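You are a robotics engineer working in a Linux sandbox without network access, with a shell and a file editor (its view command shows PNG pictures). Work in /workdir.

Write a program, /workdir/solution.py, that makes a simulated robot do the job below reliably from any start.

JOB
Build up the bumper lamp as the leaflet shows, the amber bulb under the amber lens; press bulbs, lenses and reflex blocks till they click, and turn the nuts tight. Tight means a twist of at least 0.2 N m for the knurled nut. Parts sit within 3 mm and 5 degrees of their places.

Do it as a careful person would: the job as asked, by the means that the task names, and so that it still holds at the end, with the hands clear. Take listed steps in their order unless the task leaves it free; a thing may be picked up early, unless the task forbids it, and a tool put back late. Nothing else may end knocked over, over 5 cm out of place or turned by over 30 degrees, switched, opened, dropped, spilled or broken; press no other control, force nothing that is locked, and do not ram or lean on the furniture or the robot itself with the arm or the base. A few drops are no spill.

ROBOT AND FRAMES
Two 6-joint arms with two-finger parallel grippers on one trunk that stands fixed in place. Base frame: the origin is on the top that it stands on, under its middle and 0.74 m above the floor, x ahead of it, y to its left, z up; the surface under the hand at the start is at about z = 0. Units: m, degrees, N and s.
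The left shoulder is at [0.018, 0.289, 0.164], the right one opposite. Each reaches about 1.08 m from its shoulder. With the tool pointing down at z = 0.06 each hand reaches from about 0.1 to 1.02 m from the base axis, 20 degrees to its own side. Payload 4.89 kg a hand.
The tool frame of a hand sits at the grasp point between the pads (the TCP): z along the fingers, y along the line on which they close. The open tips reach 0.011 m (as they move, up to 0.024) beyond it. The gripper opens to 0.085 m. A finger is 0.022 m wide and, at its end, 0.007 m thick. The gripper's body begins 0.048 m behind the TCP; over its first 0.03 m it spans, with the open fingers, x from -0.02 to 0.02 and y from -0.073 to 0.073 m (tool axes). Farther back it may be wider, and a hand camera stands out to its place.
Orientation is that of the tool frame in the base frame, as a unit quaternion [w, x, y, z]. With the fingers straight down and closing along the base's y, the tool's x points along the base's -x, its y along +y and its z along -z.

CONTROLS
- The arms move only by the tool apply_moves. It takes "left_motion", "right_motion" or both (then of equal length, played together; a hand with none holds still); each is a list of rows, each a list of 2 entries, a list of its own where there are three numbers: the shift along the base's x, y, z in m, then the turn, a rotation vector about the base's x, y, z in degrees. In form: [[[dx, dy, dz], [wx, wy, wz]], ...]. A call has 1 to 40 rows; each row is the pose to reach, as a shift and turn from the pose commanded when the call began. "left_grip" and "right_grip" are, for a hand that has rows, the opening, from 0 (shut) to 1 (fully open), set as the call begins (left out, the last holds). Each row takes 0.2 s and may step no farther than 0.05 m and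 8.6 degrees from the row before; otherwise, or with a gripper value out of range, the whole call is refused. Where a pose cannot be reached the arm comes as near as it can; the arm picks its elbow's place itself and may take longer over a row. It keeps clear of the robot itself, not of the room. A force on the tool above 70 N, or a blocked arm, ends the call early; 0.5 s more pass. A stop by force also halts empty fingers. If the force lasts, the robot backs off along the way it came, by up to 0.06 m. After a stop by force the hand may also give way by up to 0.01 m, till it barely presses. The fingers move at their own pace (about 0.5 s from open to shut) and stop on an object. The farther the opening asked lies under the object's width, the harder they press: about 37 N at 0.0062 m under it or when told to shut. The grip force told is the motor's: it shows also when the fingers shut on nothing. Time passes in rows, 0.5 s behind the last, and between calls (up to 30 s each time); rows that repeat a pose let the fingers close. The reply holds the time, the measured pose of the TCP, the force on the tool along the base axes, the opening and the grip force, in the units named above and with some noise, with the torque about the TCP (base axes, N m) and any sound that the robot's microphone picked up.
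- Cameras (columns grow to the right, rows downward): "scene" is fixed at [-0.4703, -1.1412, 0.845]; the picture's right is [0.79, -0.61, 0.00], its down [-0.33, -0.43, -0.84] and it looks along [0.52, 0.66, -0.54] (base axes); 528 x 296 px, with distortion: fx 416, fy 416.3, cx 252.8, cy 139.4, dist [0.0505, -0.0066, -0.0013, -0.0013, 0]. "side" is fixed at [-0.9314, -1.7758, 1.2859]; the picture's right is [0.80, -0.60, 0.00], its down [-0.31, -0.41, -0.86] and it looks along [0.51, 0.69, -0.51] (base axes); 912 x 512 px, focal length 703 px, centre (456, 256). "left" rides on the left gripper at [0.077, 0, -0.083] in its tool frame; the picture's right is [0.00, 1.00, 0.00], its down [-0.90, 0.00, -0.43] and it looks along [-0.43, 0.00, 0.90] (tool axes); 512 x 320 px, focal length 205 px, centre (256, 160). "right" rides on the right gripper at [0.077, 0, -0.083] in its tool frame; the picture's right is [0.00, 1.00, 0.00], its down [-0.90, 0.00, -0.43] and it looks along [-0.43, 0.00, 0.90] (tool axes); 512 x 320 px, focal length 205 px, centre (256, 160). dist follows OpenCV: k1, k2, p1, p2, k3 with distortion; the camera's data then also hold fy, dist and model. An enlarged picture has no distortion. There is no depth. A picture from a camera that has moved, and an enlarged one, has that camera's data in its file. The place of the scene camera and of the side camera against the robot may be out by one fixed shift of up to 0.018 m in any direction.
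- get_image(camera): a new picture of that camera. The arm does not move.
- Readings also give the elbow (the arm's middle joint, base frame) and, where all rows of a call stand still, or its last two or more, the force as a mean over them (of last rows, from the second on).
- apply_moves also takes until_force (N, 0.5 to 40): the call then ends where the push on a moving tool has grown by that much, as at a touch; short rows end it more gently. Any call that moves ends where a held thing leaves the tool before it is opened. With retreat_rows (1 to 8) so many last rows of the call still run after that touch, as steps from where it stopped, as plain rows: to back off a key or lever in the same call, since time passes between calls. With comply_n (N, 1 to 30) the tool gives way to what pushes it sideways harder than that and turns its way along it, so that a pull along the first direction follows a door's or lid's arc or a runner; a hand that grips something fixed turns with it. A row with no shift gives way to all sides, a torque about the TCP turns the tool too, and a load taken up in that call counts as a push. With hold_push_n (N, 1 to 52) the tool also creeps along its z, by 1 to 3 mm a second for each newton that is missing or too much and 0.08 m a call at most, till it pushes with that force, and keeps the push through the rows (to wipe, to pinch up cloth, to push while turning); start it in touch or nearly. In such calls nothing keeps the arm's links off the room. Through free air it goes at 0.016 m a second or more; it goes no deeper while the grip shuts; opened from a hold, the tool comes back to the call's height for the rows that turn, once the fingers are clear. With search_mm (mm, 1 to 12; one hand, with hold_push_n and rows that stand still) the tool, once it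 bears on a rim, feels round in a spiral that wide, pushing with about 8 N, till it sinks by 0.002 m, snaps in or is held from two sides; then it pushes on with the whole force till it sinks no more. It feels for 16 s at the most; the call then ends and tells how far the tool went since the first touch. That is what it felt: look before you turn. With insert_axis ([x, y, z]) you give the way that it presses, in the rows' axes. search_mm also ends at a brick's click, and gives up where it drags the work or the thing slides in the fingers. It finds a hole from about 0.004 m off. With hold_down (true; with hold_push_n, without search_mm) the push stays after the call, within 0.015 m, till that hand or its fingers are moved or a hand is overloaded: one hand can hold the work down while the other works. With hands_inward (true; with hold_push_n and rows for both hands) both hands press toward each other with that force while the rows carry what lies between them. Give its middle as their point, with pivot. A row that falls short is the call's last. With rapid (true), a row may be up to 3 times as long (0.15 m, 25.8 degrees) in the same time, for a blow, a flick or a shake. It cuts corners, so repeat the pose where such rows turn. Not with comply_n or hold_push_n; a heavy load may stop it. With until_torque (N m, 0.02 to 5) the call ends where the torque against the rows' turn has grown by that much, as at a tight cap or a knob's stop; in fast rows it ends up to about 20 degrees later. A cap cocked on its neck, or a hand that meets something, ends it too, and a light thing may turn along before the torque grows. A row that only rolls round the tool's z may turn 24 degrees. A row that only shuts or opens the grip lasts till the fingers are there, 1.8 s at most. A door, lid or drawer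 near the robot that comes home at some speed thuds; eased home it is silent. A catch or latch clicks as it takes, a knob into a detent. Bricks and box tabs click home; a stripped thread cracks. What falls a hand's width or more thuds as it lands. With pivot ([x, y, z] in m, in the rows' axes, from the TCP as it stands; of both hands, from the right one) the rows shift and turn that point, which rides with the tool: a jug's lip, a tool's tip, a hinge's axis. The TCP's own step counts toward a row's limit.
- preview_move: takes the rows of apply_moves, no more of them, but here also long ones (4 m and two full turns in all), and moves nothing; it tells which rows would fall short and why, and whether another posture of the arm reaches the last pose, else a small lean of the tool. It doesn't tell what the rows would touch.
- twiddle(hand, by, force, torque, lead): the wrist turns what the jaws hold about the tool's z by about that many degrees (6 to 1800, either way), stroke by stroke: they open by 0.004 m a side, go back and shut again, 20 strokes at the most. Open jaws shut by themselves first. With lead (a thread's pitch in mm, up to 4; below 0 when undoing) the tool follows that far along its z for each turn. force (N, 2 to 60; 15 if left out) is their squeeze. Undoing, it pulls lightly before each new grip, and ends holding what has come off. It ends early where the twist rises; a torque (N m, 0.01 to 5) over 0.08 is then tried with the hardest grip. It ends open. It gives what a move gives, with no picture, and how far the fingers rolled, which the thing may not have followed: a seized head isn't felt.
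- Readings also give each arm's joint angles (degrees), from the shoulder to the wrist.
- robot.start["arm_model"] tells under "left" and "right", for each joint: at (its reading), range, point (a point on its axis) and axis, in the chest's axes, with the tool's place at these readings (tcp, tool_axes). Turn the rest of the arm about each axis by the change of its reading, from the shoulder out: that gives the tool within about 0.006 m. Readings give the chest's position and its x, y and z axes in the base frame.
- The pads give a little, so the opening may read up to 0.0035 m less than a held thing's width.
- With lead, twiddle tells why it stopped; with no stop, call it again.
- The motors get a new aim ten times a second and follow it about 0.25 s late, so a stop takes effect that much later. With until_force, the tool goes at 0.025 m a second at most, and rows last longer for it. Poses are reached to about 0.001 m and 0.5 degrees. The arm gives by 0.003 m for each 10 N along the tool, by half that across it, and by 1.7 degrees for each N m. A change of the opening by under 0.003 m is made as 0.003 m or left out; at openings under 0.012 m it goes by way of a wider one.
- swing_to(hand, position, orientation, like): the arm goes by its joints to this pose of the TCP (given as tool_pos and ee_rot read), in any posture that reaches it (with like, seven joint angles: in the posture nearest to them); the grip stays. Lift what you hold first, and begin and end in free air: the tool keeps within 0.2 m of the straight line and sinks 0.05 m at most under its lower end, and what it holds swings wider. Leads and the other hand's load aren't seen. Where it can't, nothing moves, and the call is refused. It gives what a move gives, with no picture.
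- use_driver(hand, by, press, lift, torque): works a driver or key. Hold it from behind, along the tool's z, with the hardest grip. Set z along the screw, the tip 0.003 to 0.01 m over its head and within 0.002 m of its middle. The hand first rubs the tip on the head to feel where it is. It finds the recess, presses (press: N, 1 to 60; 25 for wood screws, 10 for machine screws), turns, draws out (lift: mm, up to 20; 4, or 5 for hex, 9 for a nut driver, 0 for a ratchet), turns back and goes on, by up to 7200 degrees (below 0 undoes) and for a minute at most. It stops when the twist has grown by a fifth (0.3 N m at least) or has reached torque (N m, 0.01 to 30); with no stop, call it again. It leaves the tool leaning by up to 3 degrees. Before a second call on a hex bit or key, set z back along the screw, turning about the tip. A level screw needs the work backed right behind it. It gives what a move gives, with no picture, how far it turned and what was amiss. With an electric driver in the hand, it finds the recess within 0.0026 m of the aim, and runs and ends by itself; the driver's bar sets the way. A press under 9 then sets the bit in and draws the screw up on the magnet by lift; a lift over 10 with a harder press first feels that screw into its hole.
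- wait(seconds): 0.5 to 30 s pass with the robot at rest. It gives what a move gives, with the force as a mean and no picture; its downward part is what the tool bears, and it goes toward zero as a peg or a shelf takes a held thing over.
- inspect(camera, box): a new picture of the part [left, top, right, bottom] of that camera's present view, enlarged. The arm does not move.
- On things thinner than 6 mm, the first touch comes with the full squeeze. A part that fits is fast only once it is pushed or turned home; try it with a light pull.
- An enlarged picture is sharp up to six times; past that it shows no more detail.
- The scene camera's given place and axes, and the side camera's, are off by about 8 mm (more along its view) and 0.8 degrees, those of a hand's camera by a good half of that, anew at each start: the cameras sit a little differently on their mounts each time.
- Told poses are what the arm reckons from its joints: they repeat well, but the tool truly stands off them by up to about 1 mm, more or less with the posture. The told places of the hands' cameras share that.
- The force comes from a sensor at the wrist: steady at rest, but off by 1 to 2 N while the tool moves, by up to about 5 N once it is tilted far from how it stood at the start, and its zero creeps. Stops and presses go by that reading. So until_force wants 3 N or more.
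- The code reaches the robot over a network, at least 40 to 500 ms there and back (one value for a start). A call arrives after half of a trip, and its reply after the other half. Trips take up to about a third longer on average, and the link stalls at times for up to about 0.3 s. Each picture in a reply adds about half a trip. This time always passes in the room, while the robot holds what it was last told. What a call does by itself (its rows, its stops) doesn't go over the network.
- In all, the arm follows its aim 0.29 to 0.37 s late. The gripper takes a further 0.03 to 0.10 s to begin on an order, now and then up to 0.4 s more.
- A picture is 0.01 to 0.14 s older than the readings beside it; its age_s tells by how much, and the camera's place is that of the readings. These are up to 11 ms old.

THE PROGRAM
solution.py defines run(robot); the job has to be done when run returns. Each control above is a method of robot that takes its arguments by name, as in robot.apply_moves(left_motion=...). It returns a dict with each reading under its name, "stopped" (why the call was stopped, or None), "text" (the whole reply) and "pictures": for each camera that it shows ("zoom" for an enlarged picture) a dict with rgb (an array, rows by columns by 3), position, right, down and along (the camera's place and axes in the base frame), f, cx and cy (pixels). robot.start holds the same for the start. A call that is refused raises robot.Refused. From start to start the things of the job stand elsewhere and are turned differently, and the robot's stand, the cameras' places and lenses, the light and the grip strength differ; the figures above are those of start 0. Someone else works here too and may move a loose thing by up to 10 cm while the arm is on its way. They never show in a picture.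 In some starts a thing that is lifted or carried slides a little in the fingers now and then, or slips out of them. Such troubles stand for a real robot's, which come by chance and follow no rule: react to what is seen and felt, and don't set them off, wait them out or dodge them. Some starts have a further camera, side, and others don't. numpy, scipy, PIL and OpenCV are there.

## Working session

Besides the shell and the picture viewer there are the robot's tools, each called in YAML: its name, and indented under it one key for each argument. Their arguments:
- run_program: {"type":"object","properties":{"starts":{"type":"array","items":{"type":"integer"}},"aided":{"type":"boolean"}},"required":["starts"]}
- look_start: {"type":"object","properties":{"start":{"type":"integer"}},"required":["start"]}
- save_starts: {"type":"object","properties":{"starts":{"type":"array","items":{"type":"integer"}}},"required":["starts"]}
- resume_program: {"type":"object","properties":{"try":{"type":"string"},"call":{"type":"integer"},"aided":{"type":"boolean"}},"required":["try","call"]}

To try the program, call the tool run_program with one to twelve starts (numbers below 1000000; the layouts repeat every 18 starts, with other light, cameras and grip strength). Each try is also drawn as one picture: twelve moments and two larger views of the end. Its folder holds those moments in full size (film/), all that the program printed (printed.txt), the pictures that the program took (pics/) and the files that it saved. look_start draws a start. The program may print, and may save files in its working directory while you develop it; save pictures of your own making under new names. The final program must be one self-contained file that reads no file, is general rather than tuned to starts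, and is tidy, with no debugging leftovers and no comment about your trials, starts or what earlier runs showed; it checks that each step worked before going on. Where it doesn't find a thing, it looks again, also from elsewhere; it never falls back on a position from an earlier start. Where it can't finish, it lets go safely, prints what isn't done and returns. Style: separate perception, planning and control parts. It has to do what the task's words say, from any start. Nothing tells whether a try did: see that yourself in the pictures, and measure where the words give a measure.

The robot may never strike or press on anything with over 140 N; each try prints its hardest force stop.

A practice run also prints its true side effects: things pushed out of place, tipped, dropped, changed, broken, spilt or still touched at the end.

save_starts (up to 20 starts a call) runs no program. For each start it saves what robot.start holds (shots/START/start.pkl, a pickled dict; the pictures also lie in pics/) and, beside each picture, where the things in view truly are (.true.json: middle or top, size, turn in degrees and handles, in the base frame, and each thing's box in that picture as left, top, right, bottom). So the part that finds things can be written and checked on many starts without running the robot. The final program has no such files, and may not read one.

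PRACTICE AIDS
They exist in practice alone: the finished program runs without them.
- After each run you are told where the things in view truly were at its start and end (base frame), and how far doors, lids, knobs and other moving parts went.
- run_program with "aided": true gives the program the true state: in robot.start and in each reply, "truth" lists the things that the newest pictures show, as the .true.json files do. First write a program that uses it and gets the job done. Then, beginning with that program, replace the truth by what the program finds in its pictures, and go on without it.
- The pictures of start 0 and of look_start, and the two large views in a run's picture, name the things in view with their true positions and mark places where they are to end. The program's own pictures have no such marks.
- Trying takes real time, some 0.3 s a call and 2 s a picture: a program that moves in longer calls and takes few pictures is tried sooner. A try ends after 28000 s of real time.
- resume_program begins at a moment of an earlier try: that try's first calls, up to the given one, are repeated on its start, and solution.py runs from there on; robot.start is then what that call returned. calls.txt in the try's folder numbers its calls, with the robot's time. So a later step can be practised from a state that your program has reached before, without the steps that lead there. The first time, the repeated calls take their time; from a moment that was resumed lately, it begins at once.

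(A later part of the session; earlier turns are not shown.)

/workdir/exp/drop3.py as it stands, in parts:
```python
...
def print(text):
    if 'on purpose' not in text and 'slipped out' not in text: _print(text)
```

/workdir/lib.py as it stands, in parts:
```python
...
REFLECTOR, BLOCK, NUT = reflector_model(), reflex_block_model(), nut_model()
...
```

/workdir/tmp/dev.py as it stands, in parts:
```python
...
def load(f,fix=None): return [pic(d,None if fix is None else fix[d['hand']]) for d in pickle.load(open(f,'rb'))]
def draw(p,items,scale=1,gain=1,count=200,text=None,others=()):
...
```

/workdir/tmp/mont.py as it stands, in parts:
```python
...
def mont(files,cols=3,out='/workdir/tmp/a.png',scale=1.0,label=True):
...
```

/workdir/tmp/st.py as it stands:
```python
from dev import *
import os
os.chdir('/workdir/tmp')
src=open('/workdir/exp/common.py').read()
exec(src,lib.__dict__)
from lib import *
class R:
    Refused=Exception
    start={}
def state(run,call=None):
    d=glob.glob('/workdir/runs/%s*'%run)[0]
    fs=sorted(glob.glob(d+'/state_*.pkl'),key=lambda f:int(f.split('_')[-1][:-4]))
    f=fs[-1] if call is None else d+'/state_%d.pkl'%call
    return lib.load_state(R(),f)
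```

```bash
cd /workdir; sed -n 72,150p runs/047_start703/log.txt | cut -c1-170; grep -A1 "^#11[3-9] \|^#13[0-2] " runs/047_start703/replies.txt | cut -c1-420
```

```text
 544 #109 pushed [0.7 -0.6 0.5 0.1 -0.2 0.1] [0.2 -0.8 1.3]
 546 #112 seated 0.7398 0.9167 [0.5 -1.2 1.0 -0.0 -0.0 0.1]
 546 #112 STATE None
 546 #112 ===== reflector 64
 551 #112 leg reflector (right False 16.33 0.006 [-17.8 0.0 14.9 163.1 -0.0 76.1] [260.0 -200.0 10.2 -0.0 -0.0 -178.0])
 558 #115 no way
 563 #115 leg reflector (right False 16.8 0.006 [-13.3 0.0 19.0 0.0 145.0 0.0] [260.0 -200.0 10.2 -0.0 -0.0 -178.0])
 572 #119 TROUBLE the right arm fell short by 0.006 m
 577 #119 leg reflector (right False 16.8 0.006 [-13.3 0.0 19.0 0.0 145.0 0.0] [260.0 -200.0 10.2 -0.0 -0.0 -178.0])
 578 #120 no way
 582 #120 leg reflector (right False 17.13 0.006 [-14.9 0.0 17.8 0.0 140.0 0.0] [260.0 -200.0 10.2 -0.0 0.0 -118.0])
 583 #121 no way
 588 #121 leg reflector (left False 17.44 0.006 [-14.9 0.0 17.8 169.1 -0.0 61.6] [480.0 400.0 10.2 0.0 -0.0 -58.0])
 597 #125 no way
 602 #125 leg reflector (left False 17.66 0.006 [-13.3 0.0 19.0 171.7 -0.0 54.1] [480.0 400.0 10.2 -0.0 -0.0 32.0])
 603 #126 no way
 607 #126 leg reflector (left False 17.7 0.006 [-16.4 0.0 16.4 166.3 -0.0 68.9] [480.0 400.0 10.2 0.0 -0.0 -58.0])
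 608 #127 no way
 611 #127 leg reflector (right False 17.73 0.006 [-19.0 0.0 13.3 159.7 -0.0 83.1] [260.0 -200.0 10.2 -0.0 -0.0 -178.0])
 620 #131 refit reflector 0.7977 1 [-1.2 -0.5 0.3 0.1 -0.2 0.1]
 621 #132 TROUBLE the right arm fell short by 0.012 m
 625 #132 leg reflector (right False 17.95 0.006 [-19.0 0.0 13.3 159.7 -0.0 83.1] [260.0 -200.0 10.2 -0.0 -0.0 -177.9])
 626 #133 no way
 630 #133 leg reflector (left False 19.2 0.006 [-17.8 0.0 14.9 163.1 -0.0 76.1] [480.0 400.0 10.2 0.0 -0.0 -57.9])
 639 #136 no way
 645 #136 leg reflector (right False 19.4 0.006 [-16.4 0.0 16.4 166.3 -0.0 68.9] [260.0 -200.0 10.2 -0.0 -0.0 -177.9])
 650 #137 no way
 656 #137 leg reflector (left False 19.53 0.006 [-19.0 0.0 13.3 159.7 -0.0 83.1] [480.0 400.0 10.2 0.0 -0.0 -57.9])
 657 #138 no way
 660 #138 leg reflector (left False 19.53 0.006 [0.0 -17.0 11.9 -94.2 -94.2 -49.0] [480.0 400.0 10.2 -0.0 0.0 -147.9])
 665 #142 refit reflector 0.7588 1 [1.3 0.8 0.2 -0.1 0.1 -0.2]
 667 #144 down False [0.4 0.4 0.8 -0.1 -0.2 -0.2]
 668 #145 shut 0.052 0.0516
 672 #146 leg reflector (left False 11.09 0.006 [0.0 -17.0 11.9 -94.2 -94.2 -49.0] [480.0 400.0 10.2 -0.0 0.0 -148.1])
 679 #148 in hand 0.7614 0.875 [-0.6 -0.5 0.9 0.0 0.0 -0.0]
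 684 #151 set down [0.7 0.2 2.5 -0.1 0.1 0.0] 0.0025
 686 #153 leg reflector (left True 0.4092 0.006 [0.0 0.0 21.7 180.0 0.0 0.0] [250.1 214.1 34.2 0.0 0.2 90.2])
 689 #155 refit reflector 0.7034 1 [0.8 -1.1 0.4 0.1 -0.1 0.2]
 690 #157 down False [0.1 0.1 0.6 -0.0 0.0 -0.1]
 691 #158 shut 0.0348 0.035
 692 #159 leg reflector (left True 0.7162 0.006 [0.0 0.0 21.7 180.0 0.0 0.0] [250.1 214.1 34.2 0.0 0.2 90.2])
 695 #160 TROUBLE the left hand lost what it held
 696 #162 TROUBLE the reflector slipped out of the fingers
 715 #166 spot [0.316 0.212 0.012] (reflector 0.2523 0.525 [294.3 206.2 17.5 77.9 53.8 53.8])
 730 #173 changes ([0.336 0.192 0.012] [0.184 0.244 0.012])
 751 #174 spot [0.336 0.192 0.012] (clear bulb 0.3313 0.9163 [328.5 233.3 10.0 83.0 59.5 -83.0])
 751 #174 cross 1 (clear bulb 0.3313 0.9163 [328.5 233.3 10.0 83.0 59.5 -83.0])
 767 #176 spot [0.336 0.192 0.012] (reflector 0.3217 0.8125 [308.7 217.5 10.3 147.7 102.8 0.0])
 773 #176 cross 2 (clear bulb 0.1602 0.9397 [328.9 232.5 10.1 95.4 38.2 -69.9])
 793 #178 spot [0.336 0.192 0.012] (reflector 0.7134 1 [325.7 201.6 17.3 77.8 54.1 54.0])
 808 #178 cross 3 (reflector 0.5094 1 [326.3 202.1 17.6 77.6 53.9 54.2])
 808 #178 ADD reflector [326.3 202.1 17.6 77.6 53.9 54.2] [0.0008239 1 0.003601] None
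 822 #178 leg reflector (left False 11.95 0.006 [0.0 13.4 15.9 104.1 104.1 -37.9] [480.0 380.0 10.2 0.0 0.0 120.0])
 841 #183 refit reflector 0.5396 1 [0.1 0.8 -0.2 0.1 0.3 -0.3]
 843 #185 down False [-0.0 0.7 -0.4 0.2 -0.1 -0.3]
 844 #186 shut 0.052 0.0516
 850 #187 leg reflector (left False 9.87 0.006 [0.0 13.4 15.9 104.1 104.1 -37.9] [480.0 380.0 10.2 0.0 0.0 120.0])
 857 #189 in hand 0.8081 0.7676 [-8.1 0.1 13.5 0.2 16.7 0.0]
 857 #189 no way
 866 #189 leg reflector None
 876 #192 in hand 0.5764 0.7892 [1.4 -0.0 -0.0 0.0 -0.0 0.0]
 880 #195 set down [0.0 -0.5 -3.7 0.2 -0.1 0.0] 0.004
 893 #197 leg reflector (left False 11.82 0.006 [0.0 14.7 14.7 100.8 100.8 -41.8] [480.0 380.0 10.2 0.0 0.0 0.0])
 896 #199 refit reflector 0.5378 0.8485 [-10.4 -3.8 -0.0 0.1 -0.1 2.3]
 904 #199 leg reflector (left False 11.83 0.006 [0.0 14.7 14.7 100.8 100.8 -41.8] [480.0 380.0 10.2 0.0 0.0 0.0])
 906 #201 refit reflector 0.5368 1 [0.7 -3.1 0.0 -0.2 0.4 0.1]
 909 #203 down False [-0.0 0.3 0.4 -0.1 -0.2 0.2]
 910 #204 shut 0.052 0.0516
 913 #205 leg reflector (left False 9.961 0.006 [0.0 14.7 14.7 100.8 100.8 -41.8] [480.0 380.0 10.2 0.0 0.0 0.0])
 921 #207 in hand 0.6099 0.8922 [-1.6 -0.2 -0.3 -0.5 3.8 0.6]
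 926 #210 set down [-0.5 0.1 -1.1 -0.4 -0.2 0.2] 0.0015
 928 #212 leg reflector (left True 0.411 0.006 [0.0 0.0 21.7 0.0 180.0 0.0] [250.1 214.1 34.2 0.0 0.2 90.2])
 931 #214 refit reflector 0.1306 1 [1.3 -6.5 0.0 -0.0 -0.0 0.2]
 931 #214 TROUBLE the reflector is not where it was
 934 #217 spot [0.48 0.392 0.012] (reflector 0 1 [478.8 377.6 17.4 90.0 0.2 0.2])
 943 #219 spot [0.572 0.296 0.012] (clear bulb 0.2409 0.2651 [619.8 279.5 10.0 36.4 -84.1 -32.2])
 953 #225 changes ([0.504 0.368 0.012])
 958 #227 spot [0.504 0.368 0.012] (reflector 0 0.7944 [474.4 377.7 17.4 90.0 -0.0 -0.0])
 958 #227 cross 1 (reflector 0 0.7944 [474.4 377.7 17.4 90.0 -0.0 -0.0])
#113 apply_moves {'left_motion': 30}
   time_s: 337.1 | left_tool_pos: [-0.2325, 0.7425, 0.2858] | left_ee_rot: [0.0, 0.966, -0.259, 0.0] | left_force: [1.1, -0.8, 0.7] | left_ft_torque: [0.1, 0.17, 0.01] | left_opening: 0.0429 | left_finger_force: 0.1 | left_joint angles: [-150.1, -10.1, 0.0, 108.1, 98.0, 90.0, -0.1] | left_elbow: [0.128, 0.389, 0.5829] | right_tool_pos: [-0.232, -0.7437, 0.2863] | right_ee_rot: [-0.001, 0.966, 0.259, -0.001] | right_f
#114 apply_moves {'right_motion': 1, 'right_grip': 0.5529411764705882}
   time_s: 338.9 | left_tool_pos: [-0.2317, 0.7427, 0.2859] | left_ee_rot: [-0.001, 0.966, -0.259, 0.0] | left_force: [0.8, -1.0, 0.5] | left_mean force: [0.8, -0.93, 0.57] | left_ft_torque: [0.12, 0.17, -0.01] | left_opening: 0.0429 | left_finger_force: 0.1 | left_joint angles: [-150.1, -10.1, 0.0, 108.1, 98.0, 89.9, -0.1] | left_elbow: [0.1281, 0.389, 0.582] | right_tool_pos: [-0.2322, -0.7436, 0.2863] | right_ee_r
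#115 preview_move {'right_motion': 40}
   right hand would fall short: row 40 (row 40: the arm would meet the robot's body; short by 0.034 m and 0.0 degrees; another posture of the arm reaches the last pose)
#116 preview_move {'right_motion': 40}
   every row is in reach
#117 apply_moves {'right_motion': 40, 'right_grip': 0.5529411764705882}
   time_s: 350.8 | left_tool_pos: [-0.2318, 0.7426, 0.2859] | left_ee_rot: [-0.001, 0.966, -0.259, 0.0] | left_force: [0.8, -0.7, 0.6] | left_ft_torque: [0.1, 0.15, -0.01] | left_opening: 0.0429 | left_finger_force: 0.0 | left_joint angles: [-150.1, -10.1, 0.0, 108.1, 98.0, 89.9, -0.1] | left_elbow: [0.1281, 0.389, 0.582] | right_tool_pos: [0.4428, 0.0222, 0.3508] | right_ee_rot: [-0.089, 0.144, 0.982, -0.083] | righ
#118 apply_moves {'right_motion': 21}
   time_s: 356.0 | left_tool_pos: [-0.2318, 0.7426, 0.2859] | left_ee_rot: [-0.001, 0.966, -0.259, 0.0] | left_force: [1.0, -0.8, 0.5] | left_ft_torque: [0.11, 0.17, -0.01] | left_opening: 0.0429 | left_finger_force: 0.1 | left_joint angles: [-150.1, -10.1, 0.0, 108.1, 98.0, 89.9, -0.1] | left_elbow: [0.1281, 0.389, 0.582] | right_tool_pos: [0.2274, 0.4357, 0.1035] | right_ee_rot: [-0.035, 0.896, -0.347, -0.275] | ri
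#119 apply_moves {'right_motion': 2}
   time_s: 357.3 | left_tool_pos: [-0.2318, 0.7426, 0.2859] | left_ee_rot: [-0.001, 0.966, -0.259, 0.0] | left_force: [1.0, -1.0, 0.7] | left_ft_torque: [0.14, 0.18, -0.02] | left_opening: 0.0429 | left_finger_force: 0.1 | left_joint angles: [-150.1, -10.1, 0.0, 108.1, 98.0, 89.9, -0.1] | left_elbow: [0.1281, 0.389, 0.582] | right_tool_pos: [0.1955, 0.456, 0.0826] | right_ee_rot: [-0.066, 0.922, -0.244, -0.292] | rig
--
#130 apply_moves {'right_motion': 11}
   time_s: 395.4 | left_tool_pos: [-0.2318, 0.7427, 0.2859] | left_ee_rot: [-0.001, 0.966, -0.259, 0.0] | left_force: [0.1, -0.8, 0.8] | left_ft_torque: [0.1, 0.04, -0.02] | left_opening: 0.0468 | left_finger_force: 0.1 | left_joint angles: [-150.1, -10.1, 0.0, 108.1, 98.0, 89.9, -0.1] | left_elbow: [0.1281, 0.389, 0.582] | right_tool_pos: [0.1957, 0.4557, 0.0732] | right_ee_rot: [-0.448, 0.214, 0.861, 0.112] | right
#131 inspect {'camera': 'right', 'box': [183, 167, 335, 261]}
#132 apply_moves {'right_motion': 1}
   time_s: 397.4 | left_tool_pos: [-0.2317, 0.7427, 0.2859] | left_ee_rot: [-0.001, 0.966, -0.259, 0.0] | left_force: [-0.1, -0.8, 0.4] | left_ft_torque: [0.09, 0.01, -0.02] | left_opening: 0.0468 | left_finger_force: 0.1 | left_joint angles: [-150.1, -10.1, 0.0, 108.1, 98.0, 89.9, -0.1] | left_elbow: [0.1281, 0.389, 0.582] | right_tool_pos: [0.1961, 0.4554, 0.0713] | right_ee_rot: [-0.449, 0.215, 0.86, 0.113] | righ
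```

```bash
cd /workdir; sed -n 150,175p runs/047_start703/log.txt | cut -c1-170; cat tmp/mont.py; sed -n 1,40p tmp/dev.py
```

```text
 958 #227 cross 1 (reflector 0 0.7944 [474.4 377.7 17.4 90.0 -0.0 -0.0])
 961 #229 spot [0.504 0.368 0.012] (reflector 0.0996 1 [484.8 375.5 17.6 90.0 -0.6 -0.5])
 961 #229 cross 2 None
 967 #232 spot [0.504 0.368 0.012] (reflector 0.01019 1 [493.3 380.3 25.8 -69.4 69.3 69.4])
 967 #232 cross 3 None
1063 #232 fallen (reflector 0.546 1 [484.9 377.6 17.7 0.1 -127.4 -127.0])
1063 #232 ADD reflector [484.9 377.6 17.7 0.1 -127.4 -127.0] [3.291e-06 1 -0.002835] None
1067 #232 leg reflector (left False 11.77 0.006 [0.0 13.4 15.9 104.1 104.1 -37.9] [480.0 380.0 10.2 0.0 0.0 120.0])
1087 #235 refit reflector 0.6491 1 [0.7 -0.0 -0.4 0.1 0.1 -0.0]
1089 #237 down False [0.1 -0.2 -0.1 -0.0 -0.1 0.1]
1090 #238 shut 0.052 0.0516
1096 #239 leg reflector (left False 9.645 0.006 [0.0 13.4 15.9 104.1 104.1 -37.9] [480.0 380.0 10.2 0.0 0.0 120.0])
1104 #241 in hand 0.9832 0.3375 [-22.5 0.1 0.7 0.1 16.2 -0.1]
1104 #241 no way
1109 #241 leg reflector None
1118 #243 in hand 0.8501 0.4076 [10.4 -0.0 20.9 -0.0 0.0 0.0]
1123 #246 set down [-0.5 0.3 -5.0 -0.2 -0.2 -0.1] 0.004
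1128 #248 leg reflector (left False 13.99 0.006 [0.0 17.0 11.9 94.2 -94.2 49.0] [480.0 380.0 10.2 0.0 0.0 30.0])
1133 #251 refit reflector 0.7133 1 [8.8 7.0 -0.0 0.1 -0.1 1.5]
1136 #251 leg reflector (left False 14 0.006 [0.0 17.0 11.9 94.2 -94.2 49.0] [480.0 380.0 10.2 0.0 0.0 30.0])
1139 #253 refit reflector 0.712 1 [-0.1 -0.2 0.4 -0.1 -0.0 0.1]
1141 #255 down False [0.0 0.3 0.4 0.0 0.1 -0.1]
1142 #256 shut 0.052 0.0516
1146 #257 leg reflector (left False 10.8 0.006 [0.0 17.0 11.9 94.2 -94.2 49.0] [480.0 380.0 10.2 0.0 0.0 30.0])
1157 #260 in hand 0.6616 0.8708 [0.8 -0.6 0.2 0.0 -0.0 -0.0]
1162 #263 set down [-0.0 0.0 1.2 -0.1 0.0 0.5] 0.001
import sys,cv2,numpy as np,os
def mont(files,cols=3,out='/workdir/tmp/a.png',scale=1.0,label=True):
    ims=[]
    for f in files:
        im=cv2.imread(f) if isinstance(f,str) else f
        if scale!=1: im=cv2.resize(im,None,fx=scale,fy=scale,interpolation=cv2.INTER_CUBIC if scale>1 else cv2.INTER_AREA)
        if label and isinstance(f,str): cv2.putText(im,os.path.basename(f)[:-4],(3,14),0,0.5,(0,255,255),1)
        ims.append(im)
    H=max(i.shape[0] for i in ims);W=max(i.shape[1] for i in ims)
    rows=(len(ims)+cols-1)//cols
    o=np.zeros((rows*H,cols*W,3),np.uint8)
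    for k,i in enumerate(ims): o[k//cols*H:k//cols*H+i.shape[0],k%cols*W:k%cols*W+i.shape[1]]=i
    cv2.imwrite(out,o)
if __name__=='__main__':
    mont(sys.argv[4:],int(sys.argv[2]),sys.argv[1],float(sys.argv[3]))
import sys,pickle,glob,time; sys.path[:0]=['/workdir','/workdir/tmp']
from lib import *
import lib
from mont import mont
np.set_printoptions(precision=2,suppress=True,linewidth=200)
def to_step(p): return np.r_[p[:3, 3], rotvec(p[:3, :3])]
lib.to_step=to_step; Arm.force=0
U=np.array([1e3,1e3,1e3,1,1,1])
def pic(d,fix=None):
    t=d['told']
    p=Picture(dict(rgb=d['rgb'],right=t[:3,0],down=t[:3,1],along=t[:3,2],position=t[:3,3],f=d['f'],cx=d['centre'][0]+.5,cy=d['centre'][1]+.5),np.eye(4),d['hand'],d['tool'],d['opening'],d['rods'])
    p.pose=d['pose'] if fix is None else p.told@fix
    p.name=d.get('name'); p.extra=d
    return p
def load(f,fix=None): return [pic(d,None if fix is None else fix[d['hand']]) for d in pickle.load(open(f,'rb'))]
def draw(p,items,scale=1,gain=1,count=200,text=None,others=()):
    im=np.clip(p.rgb[:,:,::-1]*float(gain),0,255).astype(np.uint8)
    if scale!=1: im=cv2.resize(im,None,fx=scale,fy=scale,interpolation=cv2.INTER_CUBIC)
    im=np.ascontiguousarray(im)
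    for sh,at in items:
        pts,n,t=edge_points(sh,at,p,count); pts=pts[p.shows(pts,others)]
        for u in p.project(pts): cv2.circle(im,tuple((((u+.5)*scale-.5)*16).round().astype(int).tolist()),12,(0,255,0),-1,cv2.LINE_AA,4)
    if text: cv2.putText(im,text,(3,14),0,0.5,(0,255,255),1)
    return im
```

```bash
cd /workdir/tmp; cat > t66.py <<'EOF'
from st import *
ps=load('/workdir/runs/047_start703/kept.pkl')
ims=[]
for p in ps:
    c=p.extra['call']
    if 178<=c<=262 and p.name in('refit','held'):
        ims.append(draw(p,[(REFLECTOR.shape,p.extra['at'])],scale=400/p.rgb.shape[1],text='%s %d'%(p.name,c)))
print(len(ims)); mont(ims,4)
EOF
python3 t66.py
```

```text
13
```

View /workdir/tmp/a.png

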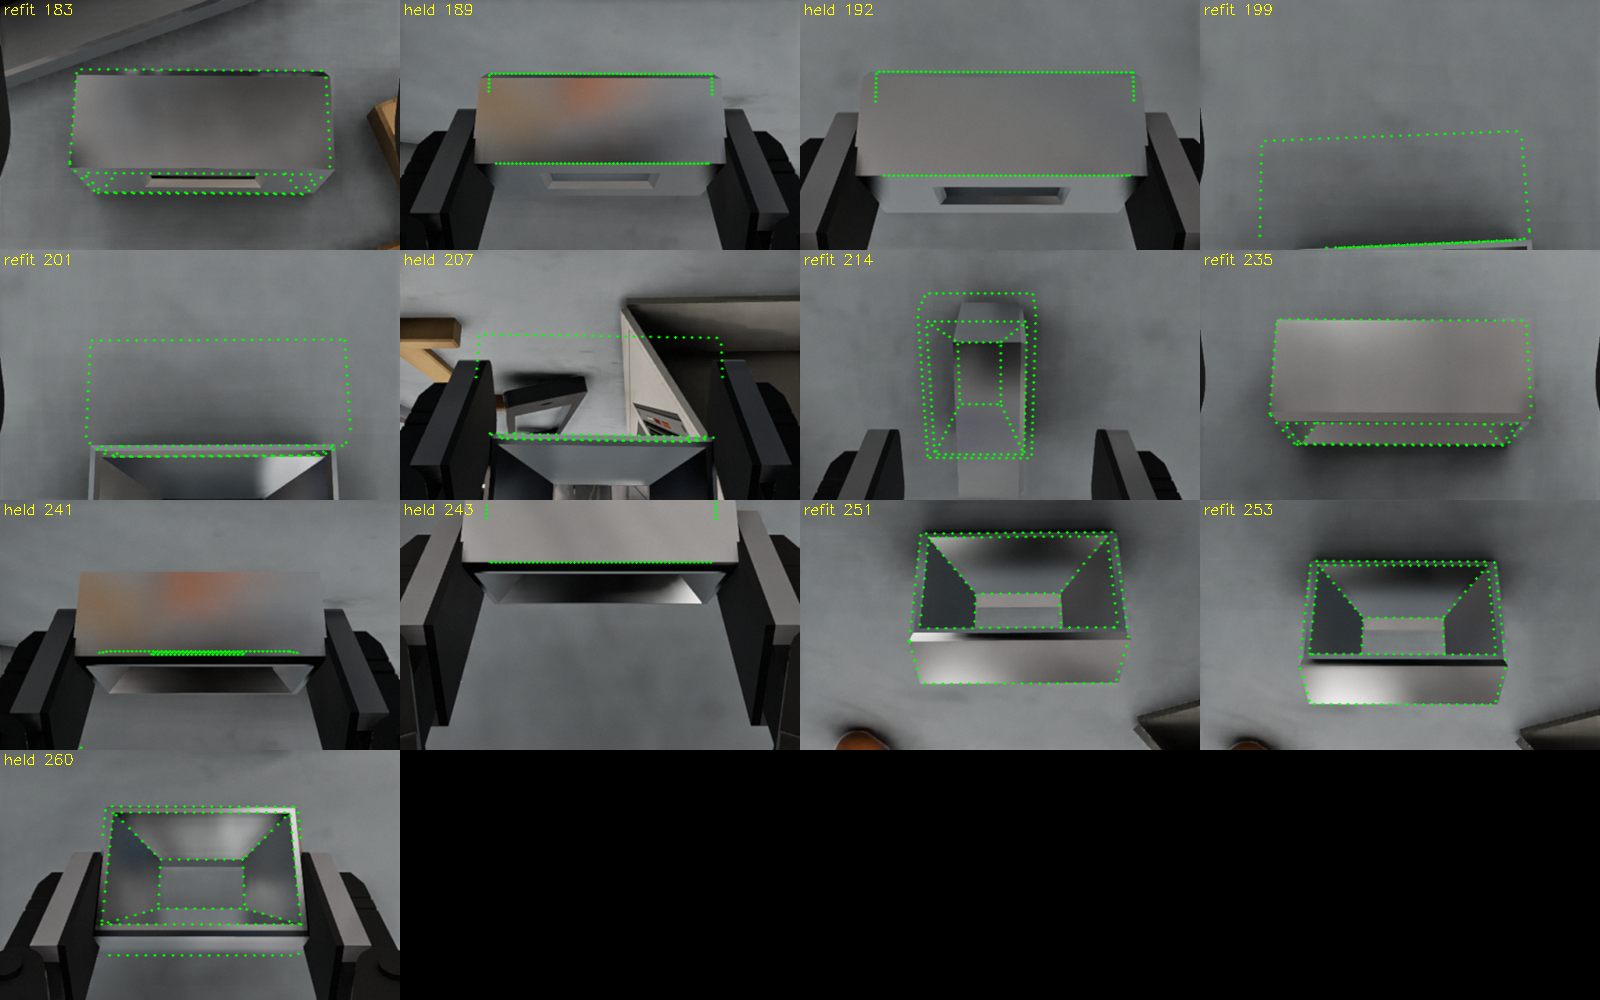

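```bash
cd /workdir; cat src/25_edges.py; grep -n "def held_fit" -A32 src/30_find.py
```

```text
# ======================================================================================
# Perception: fitting a model's edges to pictures
# ======================================================================================

SWELL = 0.1 * MM  # by about so much do glare and shade make a thing look larger or smaller


def edge_points(shape, at, picture, count):
    """Evenly spread points on the edges that face the camera: (points, image normals pointing in, tones)."""
    start, end, first, second, inward, tone = shape.edges.transpose(1, 0, 2)
    eye = carry(inverse(at), picture.eye)
    fronts = [np.sum((eye - start) * normal, axis=1) > 0 for normal in (first, second)]
    shown = np.nonzero((fronts[0] != fronts[1]) | (shape.creases & fronts[0]))[0]
    if len(shown) == 0:
        return np.zeros((0, 3)), np.zeros((0, 2)), np.zeros((0, 3))
    spans = picture.project(carry(at, end[shown])) - picture.project(carry(at, start[shown]))
    lengths = np.linalg.norm(spans, axis=1)
    total = np.cumsum(lengths)
    marks = (np.arange(count) + 0.5) / count * total[-1]
    index = np.searchsorted(total, marks)
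    edge, t = shown[index], 1 - (total[index] - marks) / lengths[index]
    local = start[edge] + t[:, None] * (end - start)[edge]
    points = carry(at, local)
    normals = unit(spans[index]) @ [[0, 1], [-1, 0]]
    inside = picture.project(carry(at, local + 1e-4 * inward[edge])) - picture.project(points)
    normals *= np.where(np.sum(inside * normals, axis=1) < 0, -1, 1)[:, None]
    visible = ~behind_solids(local, eye, shape.solids, 0.00015)
    return points[visible], normals[visible], tone[edge][visible]


def hue_apart(slopes, colours, brightness):
    """Colour slopes (..., 3) in which mere shading, even of a coloured face, comes out grey."""
    shading = slopes.mean(axis=-1, keepdims=True)
    return shading + (slopes * colours.mean(axis=-1, keepdims=True) - colours * shading) / (1.5 * brightness + 20)


def contrast(slopes, tones):
    """How strongly colour slopes (..., 3) speak for edges of those tones."""
    return np.where(np.any(tones != 0, axis=-1), np.sum(slopes * tones, axis=-1),
                    0.7 * np.sqrt(np.mean(slopes ** 2, axis=-1)))


def look_up(image, pixels, border=cv2.BORDER_CONSTANT):
    flat = pixels.reshape(len(pixels), -1, 2).astype(np.float32)
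    found = cv2.remap(image, flat, None, cv2.INTER_LINEAR, borderMode=border)
    return found.reshape(pixels.shape[:-1] + image.shape[2:])


def edge_offsets(picture, pixels, normals, tones, reach):
    """How far along each normal the picture's edge lies (pixels), and how clear it is (0 to 1)."""
    steps = np.arange(-int(reach) - 3, int(reach) + 4)
    across = normals @ [[0, 1], [-1, 0]]
    grid = (pixels[:, None, None] + steps[:, None, None] * normals[:, None, None]
            + np.array([-2, 0, 2])[:, None] * across[:, None, None])
    profile = look_up(picture.smooth, grid, cv2.BORDER_REPLICATE).mean(axis=2)
    brightness = profile.mean(axis=(1, 2), keepdims=True)
    slopes = hue_apart((profile[:, 2:] - profile[:, :-2]) / 2, profile[:, 1:-1], brightness)
    strength = contrast(slopes, tones[:, None])
    before, middle, after = strength[:, :-2], strength[:, 1:-1], strength[:, 2:]
    peaks = np.where((middle >= before) & (middle > after), np.clip(middle, 0, None), 0)
    best = np.argmax(peaks ** 0.7 * np.exp(-(steps[2:-2] / (reach + 1)) ** 2), axis=1)
    rows = np.arange(len(pixels))
    b, m, a = before[rows, best], middle[rows, best], after[rows, best]
    fine = np.clip(0.5 * (a - b) / np.maximum(2 * m - a - b, 1e-6), -0.5, 0.5)
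    peak = peaks[rows, best]
    return steps[2:-2][best] + fine, peak ** 2 / (peak ** 2 + 2.0 ** 2)


@dataclass
class Fit:
    """A fitted pose, the share of its edges in view that the pictures bear out, the share in view, and its spread."""
    pose: np.ndarray
    score: float = 0.0
    seen: float = 0.0
    spread: np.ndarray = field(default_factory=lambda: np.eye(6))

    @property
    def merit(self):
        return self.score * np.sqrt(self.seen)


def fit_edges(shape, start, pictures, freedom, reach=3 * MM, others=(), frame=np.eye(3), looseness=0.4 * MM):
    """Moves a model from its start until its edges lie on the pictures' edges.

    freedom tells how far the pose may be off: three shifts and three turns along the frame's axes.
    Where there are several pictures, each may be off on its own by about the looseness.
    """
    axes = np.kron(np.eye(2), frame)
    size, count = 7 + 2 * len(pictures), 240
    prior = np.eye(size) / (looseness if len(pictures) > 1 else 1e-6) ** 2
    prior[:6, :6], prior[-1, -1] = axes @ np.diag(1 / np.square(freedom)) @ axes.T, 1 / SWELL ** 2
    at, slips, shrink, fit = start, np.zeros((len(pictures), 2)), 0.0, Fit(start)
    for span in np.r_[np.geomspace(reach, 0.5 * MM, 7), 0.4 * MM, 0.4 * MM]:
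        rows, misses, weights, scales, in_view = [], [], [], [], 0.0
        for k, picture in enumerate(pictures):
            points, normals, tones = edge_points(shape, at, picture, count)
            seen = picture.shows(points, others)
            if not seen.any():
                continue
            points, normals, tones, in_view = points[seen], normals[seen], tones[seen], in_view + seen.mean()
            scale, pixels = picture.scale(points)[:, None], picture.project(points)
            typical = float(np.median(scale))
            offsets, clear = edge_offsets(picture, pixels + (slips[k] + shrink * normals) * typical, normals, tones,
                                          max(2.0, span * typical))
            lean = -np.sum(normals * (pixels - picture.centre), axis=1) / picture.f
            pull = np.c_[normals, lean] @ picture.pose[:3, :3].T * scale
            row = np.zeros((len(points), size))
            row[:, :6] = np.c_[pull, np.radians(np.cross(points - at[:3, 3], pull))]
            row[:, 6 + 2 * k:8 + 2 * k], row[:, -1] = normals * typical, typical
            rows.append(row), misses.append(offsets), weights.append(clear)
            scales.append(np.full(len(points), typical))
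        if sum(map(len, rows)) < 12:
            return Fit(start)
        rows, misses, weights, scales = map(np.concatenate, (rows, misses, weights, scales))
        moved, change = np.r_[step_between(start, at), slips.ravel(), shrink], np.zeros(size)
        for narrowing in (1, 0.6, 0.4, 0.4):
            width = np.maximum(0.7, narrowing * span * scales)
            trust = weights / (1 + ((misses - rows @ change) / width) ** 2) ** 2 / (4 * width ** 2)
            normal = rows.T @ (rows * trust[:, None]) + prior
            change = np.linalg.solve(normal, rows.T @ (trust * misses) - prior @ moved)
        at, slips, shrink = nudge(at, change[:6]), slips + change[6:-1].reshape(-1, 2), shrink + change[-1]
        close = np.abs(misses - rows @ change) < np.maximum(1.0, 0.3 * MM * scales)
        fit = Fit(at, float(np.mean(weights * close)), in_view / len(pictures), np.linalg.inv(normal)[:6, :6])
    return fit


def scan_edges(shape, poses, shifts, pictures, masks, best=1, count=90):
    """Tries every pose at every shift and returns those with the best colour slopes under their edges.

    The shifts begin with the nearest ones. They are either the same for all poses or given for each.
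    """
    shifts = np.broadcast_to(shifts, (len(poses),) + shifts.shape[-2:])
    stride = np.median(np.linalg.norm(shifts[:, 1] - shifts[:, 0], axis=1))
    scores, counts = np.zeros((2,) + shifts.shape[:2])
    for picture, mask in zip(pictures, masks):
        scale = picture.f / np.linalg.norm(poses[0][:3, 3] - picture.eye)
        blur = max(0.8, 0.6 * stride * scale)
        image = cv2.GaussianBlur(picture.smooth, (0, 0), blur)
        brightness = image.mean(axis=2, keepdims=True)
        slopes = [hue_apart(slope, image, brightness) for slope in np.gradient(image, axis=(1, 0))]
        slopes, mask = np.concatenate(slopes, axis=2) * blur, mask.astype(np.float32)
        for k, at in enumerate(poses):
            points, normals, tones = edge_points(shape, at, picture, count)
            if len(points) == 0:
                continue
            pixels = picture.project(points[:, None] + shifts[k])
            found, weights = look_up(slopes, pixels), look_up(mask, pixels)
            across = found[..., :3] * normals[:, None, :1] + found[..., 3:] * normals[:, None, 1:]
            strength = contrast(across, tones[:, None])
            scores[k] += np.sum(weights * strength / (np.abs(strength) + 6), axis=0)
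            counts[k] += weights.sum(axis=0)
    scores /= counts + 0.3 * count * np.sqrt(len(pictures))
    return [shift(shifts[k, np.argmax(scores[k])]) @ poses[k] for k in np.argsort(-scores.max(axis=1))[:best]]
349:def held_fit(kind, expected, picture):
350-    """Fits a part between the pads. It may have slid or turned there, but the farther, the clearer the proof asked."""
351-    shape, axes, mask, roll = kind.shape.in_any_light(), picture.tool[:3, :3], picture.open_pixels(level=None), 0.0
352-    if kind in BULBS and abs(axes[:, 1] @ expected[:3, 2]) < 0.5:
353-        across = unit(np.cross(axes[:, 1], expected[:3, 2]))
354-        axes, roll = np.c_[across, axes[:, 1], np.cross(across, axes[:, 1])], 4.0
355-    level = kind is BEZEL  # it is always carried level, and so slides only downwards
356-
357-    def rated_fits(reach, angles, give, turning, doubt):
358-        grid = level_grid(reach, 0.0015)[:, [0, 2, 1]]
359-        shifts = (grid[grid[:, 0] == 0] if level else grid) @ axes.T
360-        poses = [nudge(expected, np.r_[0, 0, 0, angle * axes[:, 1]]) for angle in angles]
361-        starts = scan_edges(shape, poses, shifts[shifts @ picture.tool[:3, 2] > -0.006], [picture], [mask], best=2)
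362-        freedom = [0.0007 if level else 0.003, 0.0007, 0.003, give, turning, give + roll]
363-        fits = [fit_edges(shape, at, [picture], freedom, 2 * MM, frame=axes) for at in [expected] + starts]
364-        return [(fit.score - np.dot(gap_between(expected, fit.pose), [10, 0.004]) - doubt, fit) for fit in fits]
365-
366-    rated = (rated_fits(0.009, [0], 0.3, 0.1, 0) + rated_fits(0.027, [0], 0.3, 0.1, 0)
367-             + rated_fits(0.018, range(-44, 45, 4), 1, 5, 0.1))
368-    return max(rated, key=lambda pair: pair[0])[1]
369-
370-
371-def face_points(thing, end, stride=0.0002):
372-    """A grid on the middle of a part's top (end 1) or bottom (end -1); its rows run the longer way."""
373-    half = thing.kind.half
374-    x, y = np.meshgrid(*(np.arange(-0.65 * h, 0.65 * h, stride) for h in half[:2]))
375-    grid = np.stack([x, y, np.full_like(x, end * half[2])], axis=-1)
376-    return carry(thing.pose, grid if half[0] > half[1] else grid.transpose(1, 0, 2))
377-
378-
379-def ripple(picture, thing, end):
380-    """How strongly a face shows the ribs of a lens's top or the prisms of a reflex block's top."""
381-    stride = 0.0002
```

```bash
cd /workdir; sed -n 1,262p src/10_shape.py
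```

```text
# ======================================================================================
# Models of the things (sizes in this part are in millimetres)
# ======================================================================================

ANY, LIGHT, DARK = np.zeros(3), np.full(3, 1 / 3), np.full(3, -1 / 3)
REDDISH, YELLOWISH, BLUISH = np.array([1, -0.5, -0.5]), np.array([0.3, 0.7, -1]), np.array([-1, 0.2, 0.8])
WARM, BRASSY, BRASS_ON_BLACK = np.array([0.9, 0.2, -0.3]), np.array([0, 1.5, -1.5]), np.array([0.13, 1.63, -1.37])


class Shape:
    """The edges by which a thing is seen. An edge's tone tells how its inner side differs in colour."""

    def __init__(self, middle=0.0):
        self.origin = middle * Z
        self.edges = np.zeros((0, 6, 3))  # start, end, the two faces' normals, inward, tone
        self.creases = np.zeros(0, bool)
        self.solids = []

    def _add(self, start, end, first, second, inward, tone, creases):
        columns = (start - self.origin) * MM, (end - self.origin) * MM, first, second, inward, tone
        self.edges = np.r_[self.edges, np.stack(np.broadcast_arrays(*columns), axis=1)]
        self.creases = np.r_[self.creases, np.full(len(start), creases)]
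        return self

    def solid(self, points):
        """A convex piece that hides what lies behind it."""
        self.solids.append(np.unique(ConvexHull((points - self.origin) * MM).equations.round(7), axis=0))
        return self

    def outline(self, points, tone):
        """The outline of a convex piece, from whichever side it is seen."""
        hull = ConvexHull(points)
        face, corner = np.nonzero(hull.neighbors > np.arange(len(hull.simplices))[:, None])
        first, second = hull.equations[face, :3], hull.equations[hull.neighbors[face, corner], :3]
        bent = np.sum(first * second, axis=1) < 0.99999
        start, end = (points[hull.simplices[face, (corner + k) % 3]][bent] for k in (1, 2))
        return self._add(start, end, first[bent], second[bent], -unit(first + second)[bent], tone, False)

    def body(self, points, tone):
        return self.outline(points, tone).solid(points)

    def window(self, points, facing, tone):
        """The rim of an opening that one looks through."""
        following = np.roll(points, -1, axis=0)
        walls = unit(np.cross(Z, following - points))
        return self._add(points, following, facing, walls, -unit(facing + walls), tone, False)

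    def lines(self, start, end, facing):
        return self._add(start, end, facing, facing, unit(np.cross(facing, end - start)), ANY, True)

    def loop(self, points, facing, tone=ANY):
        """A flat closed line that shows from the side it is facing."""
        following = np.roll(points, -1, axis=0)
        inward = unit(np.cross(facing, following - points))
        inward *= np.sign(np.sum(inward * (points.mean(axis=0) - points)))
        return self._add(points, following, facing, facing, inward, tone, True)

    def in_any_light(self):
        """The same shape for when its pale parts may be shaded, and so darker than what is behind them."""
        shape = copy.deepcopy(self)
        shape.edges[shape.edges[:, 5].sum(axis=1) > 0.5, 5] = ANY
        return shape


def block_of(half_x, half_y, low, high, centre=(0, 0)):
    return np.r_[rectangle(half_x, half_y, low, centre), rectangle(half_x, half_y, high, centre)]


def box_of(points):
    low, high = points.min(axis=0) * MM, points.max(axis=0) * MM
    return shift((low + high) / 2), (high - low) / 2


@dataclass(eq=False)
class Kind:
    """A sort of thing: how it looks, the boxes that it fills and the ways in which it can lie."""
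    name: str
    colour: str
    shape: Shape
    boxes: list
    rests: list = field(default_factory=lambda: [np.eye(4)])
    yaws: range = range(0, 180, 10)
    pattern: float = 0.0  # the pitch of the pattern by which its top is told from its bottom

    @property
    def half(self):
        return np.max([np.abs(carry(at, corners(half))).max(axis=0) for at, half in self.boxes], axis=0)


@dataclass(eq=False)
class Thing:
    kind: Kind
    pose: np.ndarray
    fitted: bool = False
    top_known: bool = False
    likeness: float = 1.0  # how well the pictures in which it was found bear out its model

    @property
    def at(self):
        return self.pose[:3, 3]

    @property
    def in_doubt(self):
        """Whether it is still open which end is the top."""
        return bool(self.kind.pattern) and not self.top_known

    def boxes(self):
        return [(self.pose @ at, half) for at, half in self.kind.boxes]

    def corners(self, margin=0.0):
        return np.concatenate([carry(at, corners(half + margin)) for at, half in self.boxes()])

    def skin(self):
        """Points all along the thing's edges."""
        start, end = self.kind.shape.edges[:, 0], self.kind.shape.edges[:, 1]
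        return carry(self.pose, np.linspace(start, end, 6, endpoint=False).reshape(-1, 3))


def boxy_part(name, colour, shape, size, pattern=0.0):
    """A part whose origin is its middle and that can lie on any face; the first rest is upright."""
    half = np.array(size) * MM / 2
    rests = [shift(half[2] * Z), shift(half[1] * Z) @ turn(X, 90), shift(half[0] * Z) @ turn(Y, 90)]
    return Kind(name, colour, shape, [(np.eye(4), half)], rests, pattern=pattern * MM)


def reflector_model():
    shape = Shape(10.25).outline(np.r_[block_of(25.8, 17.5, 0, 19.1), rectangle(24.7, 16.4, 20.5)], ANY)
    rings = [rectangle(25.8, 17.5, 0), rectangle(25.8, 17.5, 19.1), rectangle(24.7, 16.4, 20.5),
             rectangle(23.35, 14.9, 20.5), rectangle(11.5, 7.05, 7.4), rectangle(11.5, 7.05, 0)]
    for k in range(4):
        shape.solid(np.concatenate([points[[k - 1, k]] for points in rings]))
    shape.loop(rings[3], Z).lines(rings[3], rings[4], Z).loop(rings[4], Z).loop(rings[5], -Z, DARK)
    kind = boxy_part("reflector", "grey", shape, (51.6, 35, 20.5))
    kind.rests.append(kind.rests[0] @ turn(X, 180))
    return kind


def bulb_shape(tone=None):
    """The black wedge base and the glass; without a tone, the glass only hides what is behind it."""
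    profile = ((5.5, 14), (8.9, 18), (9.95, 22), (9.95, 35), (8.1, 39.1), (5.3, 41.1), (1, 42))
    glass = np.concatenate([ring(radius, z, 20) for radius, z in profile])
    shape = Shape(21).body(np.r_[rectangle(6.8, 1.8, 0), block_of(8, 3, 1.2, 13.9)], DARK).solid(glass)
    return shape if tone is None else shape.outline(glass, tone)


def bulb_model(name, colour, tone):
    rests = [shift(0.01 * Z) @ turn(Y, 90) @ turn(Z, roll) for roll in (0, -45, 45, 90)]
    boxes = [box_of(block_of(10, 10, -7, 21)), box_of(block_of(8, 3, -21, -7))]
    return Kind(name, colour, bulb_shape(tone), boxes, rests, range(0, 360, 12))


def lens_model(colour, tone):
    points = np.r_[rounded(27.9, 19.3, 2.1, 0.9), rounded(29.7, 21.1, 3.9, 3.5), rounded(29.7, 21.1, 3.9, 50.5),
                   rounded(28, 19.4, 2.4, 52.6), rectangle(24.5, 17, 53.7)]
    return boxy_part(colour + " lens", colour, Shape(26.75).body(points, tone), (60, 43.2, 53.5), 3.9)


def reflex_block_model():
    points = np.r_[block_of(10.95, 21.45, 0.3, 23.9), rectangle(8.85, 19.35, 26)]
    return boxy_part("reflex block", "red", Shape(13).body(points, REDDISH), (22, 43.2, 26), 3.0)


def nut_shape(tone):
    return Shape(7.5).body(np.r_[ring(12.1, 0), ring(12.9, 0.8), ring(12.9, 14.2), ring(12.1, 15)], tone)


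def nut_model():
    return Kind("nut", "brass", nut_shape(BRASSY), [box_of(block_of(13, 13, -7.5, 7.5))], [shift(0.0075 * Z)], range(1))


def bezel_model():
    shape = Shape(5.75).outline(np.r_[rounded(167.8, 28.9, 6, 0.2), rounded(167.8, 28.9, 6, 11.3)], DARK)
    pieces = []
    for side, z in ((-1, 0.2), (1, 11.3)):
        shape.window(rectangle(121.8, 22.55, z), side * Z, DARK)
        shape.loop(ring(4, 11.3, 12) + 150 * side * X, Z, DARK)
        pieces += [block_of(165, 3.15, 0.2, 11.3, (0, 25.75 * side)), block_of(23, 27, 0.2, 11.3, (144.8 * side, 0))]
    for piece in pieces:
        shape.solid(piece)
    boxes = [box_of(piece - shape.origin) for piece in pieces]
    return Kind("bezel", "black", shape, boxes, [shift(0.015 * Z)], range(0, 180, 3))


def mirroring(bezel_shape):
    """The bezel for when its window's long walls mirror the bench, so that their top edges show instead."""
    shape, window = copy.deepcopy(bezel_shape), rectangle(121.8, 22.55, 11.3)
    other = np.any(np.abs(shape.edges[:, 3, 1:2]) < 0.999, axis=1) | (np.abs(shape.edges[:, 0, 1]) > 0.025)
    shape.edges, shape.creases = shape.edges[other], shape.creases[other]
    return shape.lines(window[::2], window[1::2], Z)


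BAYS, END_BAYS, STUDS = (-64, 0, 64), (-109, 109), (-150, 150)
FLOOR, RIM, SOCKET_TOP, STUD_TOP, STRIP_PLACE = 24, 30.2, 37.5, 55, (37.5, 11.1)
THREAD_PITCH, THREAD_TURNS = 1.0, 6


def housing_model():
    shape = Shape().body(block_of(168, 28.9, 11.1, RIM), DARK).loop(rectangle(121.7, 23.05, RIM), Z)
    shape.loop(rectangle(189.7, 50.45, 11.1, (0, 6.5)), Z).solid(block_of(189.7, 50.45, 0, 11, (0, 6.5)))
    pieces = [block_of(190, 51, 0, 11, (0, 6.5)), block_of(168, 29, 0, RIM), block_of(187, 19, 0, 25)]
    for x in BAYS:
        shape.loop(rectangle(11.1, 6.7, SOCKET_TOP, (x, 0)), Z, LIGHT)
        shape.loop(rectangle(8.3, 3.3, SOCKET_TOP - 0.2, (x, 0)), Z, DARK)
        shape.loop(rectangle(26.1, 4.6, STRIP_PLACE[1], (x, STRIP_PLACE[0])), Z, X)
        pieces.append(block_of(11.5, 7, FLOOR, SOCKET_TOP + 0.5, (x, 0)))
    for x in STUDS:
        shape.body(np.r_[ring(2.9, RIM, 12), ring(2.9, STUD_TOP, 12)] + x * X, LIGHT)
        pieces.append(block_of(3, 3, RIM, STUD_TOP, (x, 0)))
    return Kind("housing", "dark", shape, [box_of(piece) for piece in pieces], yaws=range(0, 360, 3))


def leaflet_model():
    face = np.array([[210, -96.5, 0], [210, 57, 265], [-210, 57, 265], [-210, -96.5, 0]])
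    slope = np.degrees(np.arctan2(153.5, 265))
    shape = Shape().loop(face, turn(X, -slope)[:3, :3] @ -Y, WARM).solid(np.r_[face, rectangle(210, 96.5, 0)])
    slab = shift(face.mean(axis=0) * MM) @ turn(X, -slope) @ shift(0.03 * Y), np.array([213, 33, 153]) * MM
    return Kind("leaflet", "white", shape, [slab, box_of(block_of(213, 25, 0, 268, (0, 75)))])


def prop_model(name, colour, tone, pieces):
    shape = Shape()
    for piece in pieces:
        shape.body(piece, tone)
    return Kind(name, colour, shape, [box_of(piece) for piece in pieces], yaws=range(0, 180, 5))


REFLECTOR, BLOCK, NUT = reflector_model(), reflex_block_model(), nut_model()
BEZEL, HOUSING, LEAFLET = bezel_model(), housing_model(), leaflet_model()
BULBS = CLEAR_BULB, AMBER_BULB = bulb_model("clear bulb", "white", LIGHT), bulb_model("amber bulb", "amber", WARM)
WEDGE, MIRRORING_BEZEL, NUT_ON_LAMP = bulb_shape(), mirroring(BEZEL.shape), nut_shape(BRASS_ON_BLACK)
NUT_TOP = Shape(7.5).loop(ring(12.7, 15), Z, BRASS_ON_BLACK)  # all that shows of a nut whose side mirrors the bezel
LENSES = {colour: lens_model(colour, tone)
          for colour, tone in (("white", LIGHT), ("red", REDDISH), ("amber", YELLOWISH))}
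KIT = {REFLECTOR: 3, CLEAR_BULB: 2, AMBER_BULB: 1, **dict.fromkeys(LENSES.values(), 1), BLOCK: 2, BEZEL: 1, NUT: 2}
PARTS_BOX = prop_model("parts box", "brown", YELLOWISH, [block_of(110, 60, 0, 100)])
PROPS = (PARTS_BOX,
         prop_model("bulb stand", "blue", BLUISH, [block_of(74.5, 24, 0, 4)]
                    + [block_of(12.5, 8, 4, 16, (x, 0)) for x in (-50, 0, 50)]),
         prop_model("bezel rest", "brown", YELLOWISH, [block_of(101, 9, 0, 2)]
                    + [block_of(6.5, 37.5, 0, 12, (x, 0)) for x in (-101, 101)]))


@dataclass
class Fitting:
    """How a part goes in. Heights are those of its middle: at home, and from there up."""
    height: float
    hover: float
    entry: float
    push: float
    slack: float  # so far short of where the hand takes it, the part is in its seat all the same
    clicks: bool = False
    let_go: tuple = (0,)


FITTINGS = {REFLECTOR: Fitting(34.3, 30, 17, 8, 3),
            **dict.fromkeys(BULBS, Fitting(49, 28, 13, 10, 1.6, True, (1.5, 3, 4.5))),
            **dict.fromkeys(LENSES.values(), Fitting(50.75, 64, 10, 10, 4.2, True)),
            BLOCK: Fitting(37, 64, 10, 10, 4.2, True),
            BEZEL: Fitting(36, 58, 28, 10, 3),
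            NUT: Fitting(49.3, 30, 18, 5, 3, False, (7,))}
```

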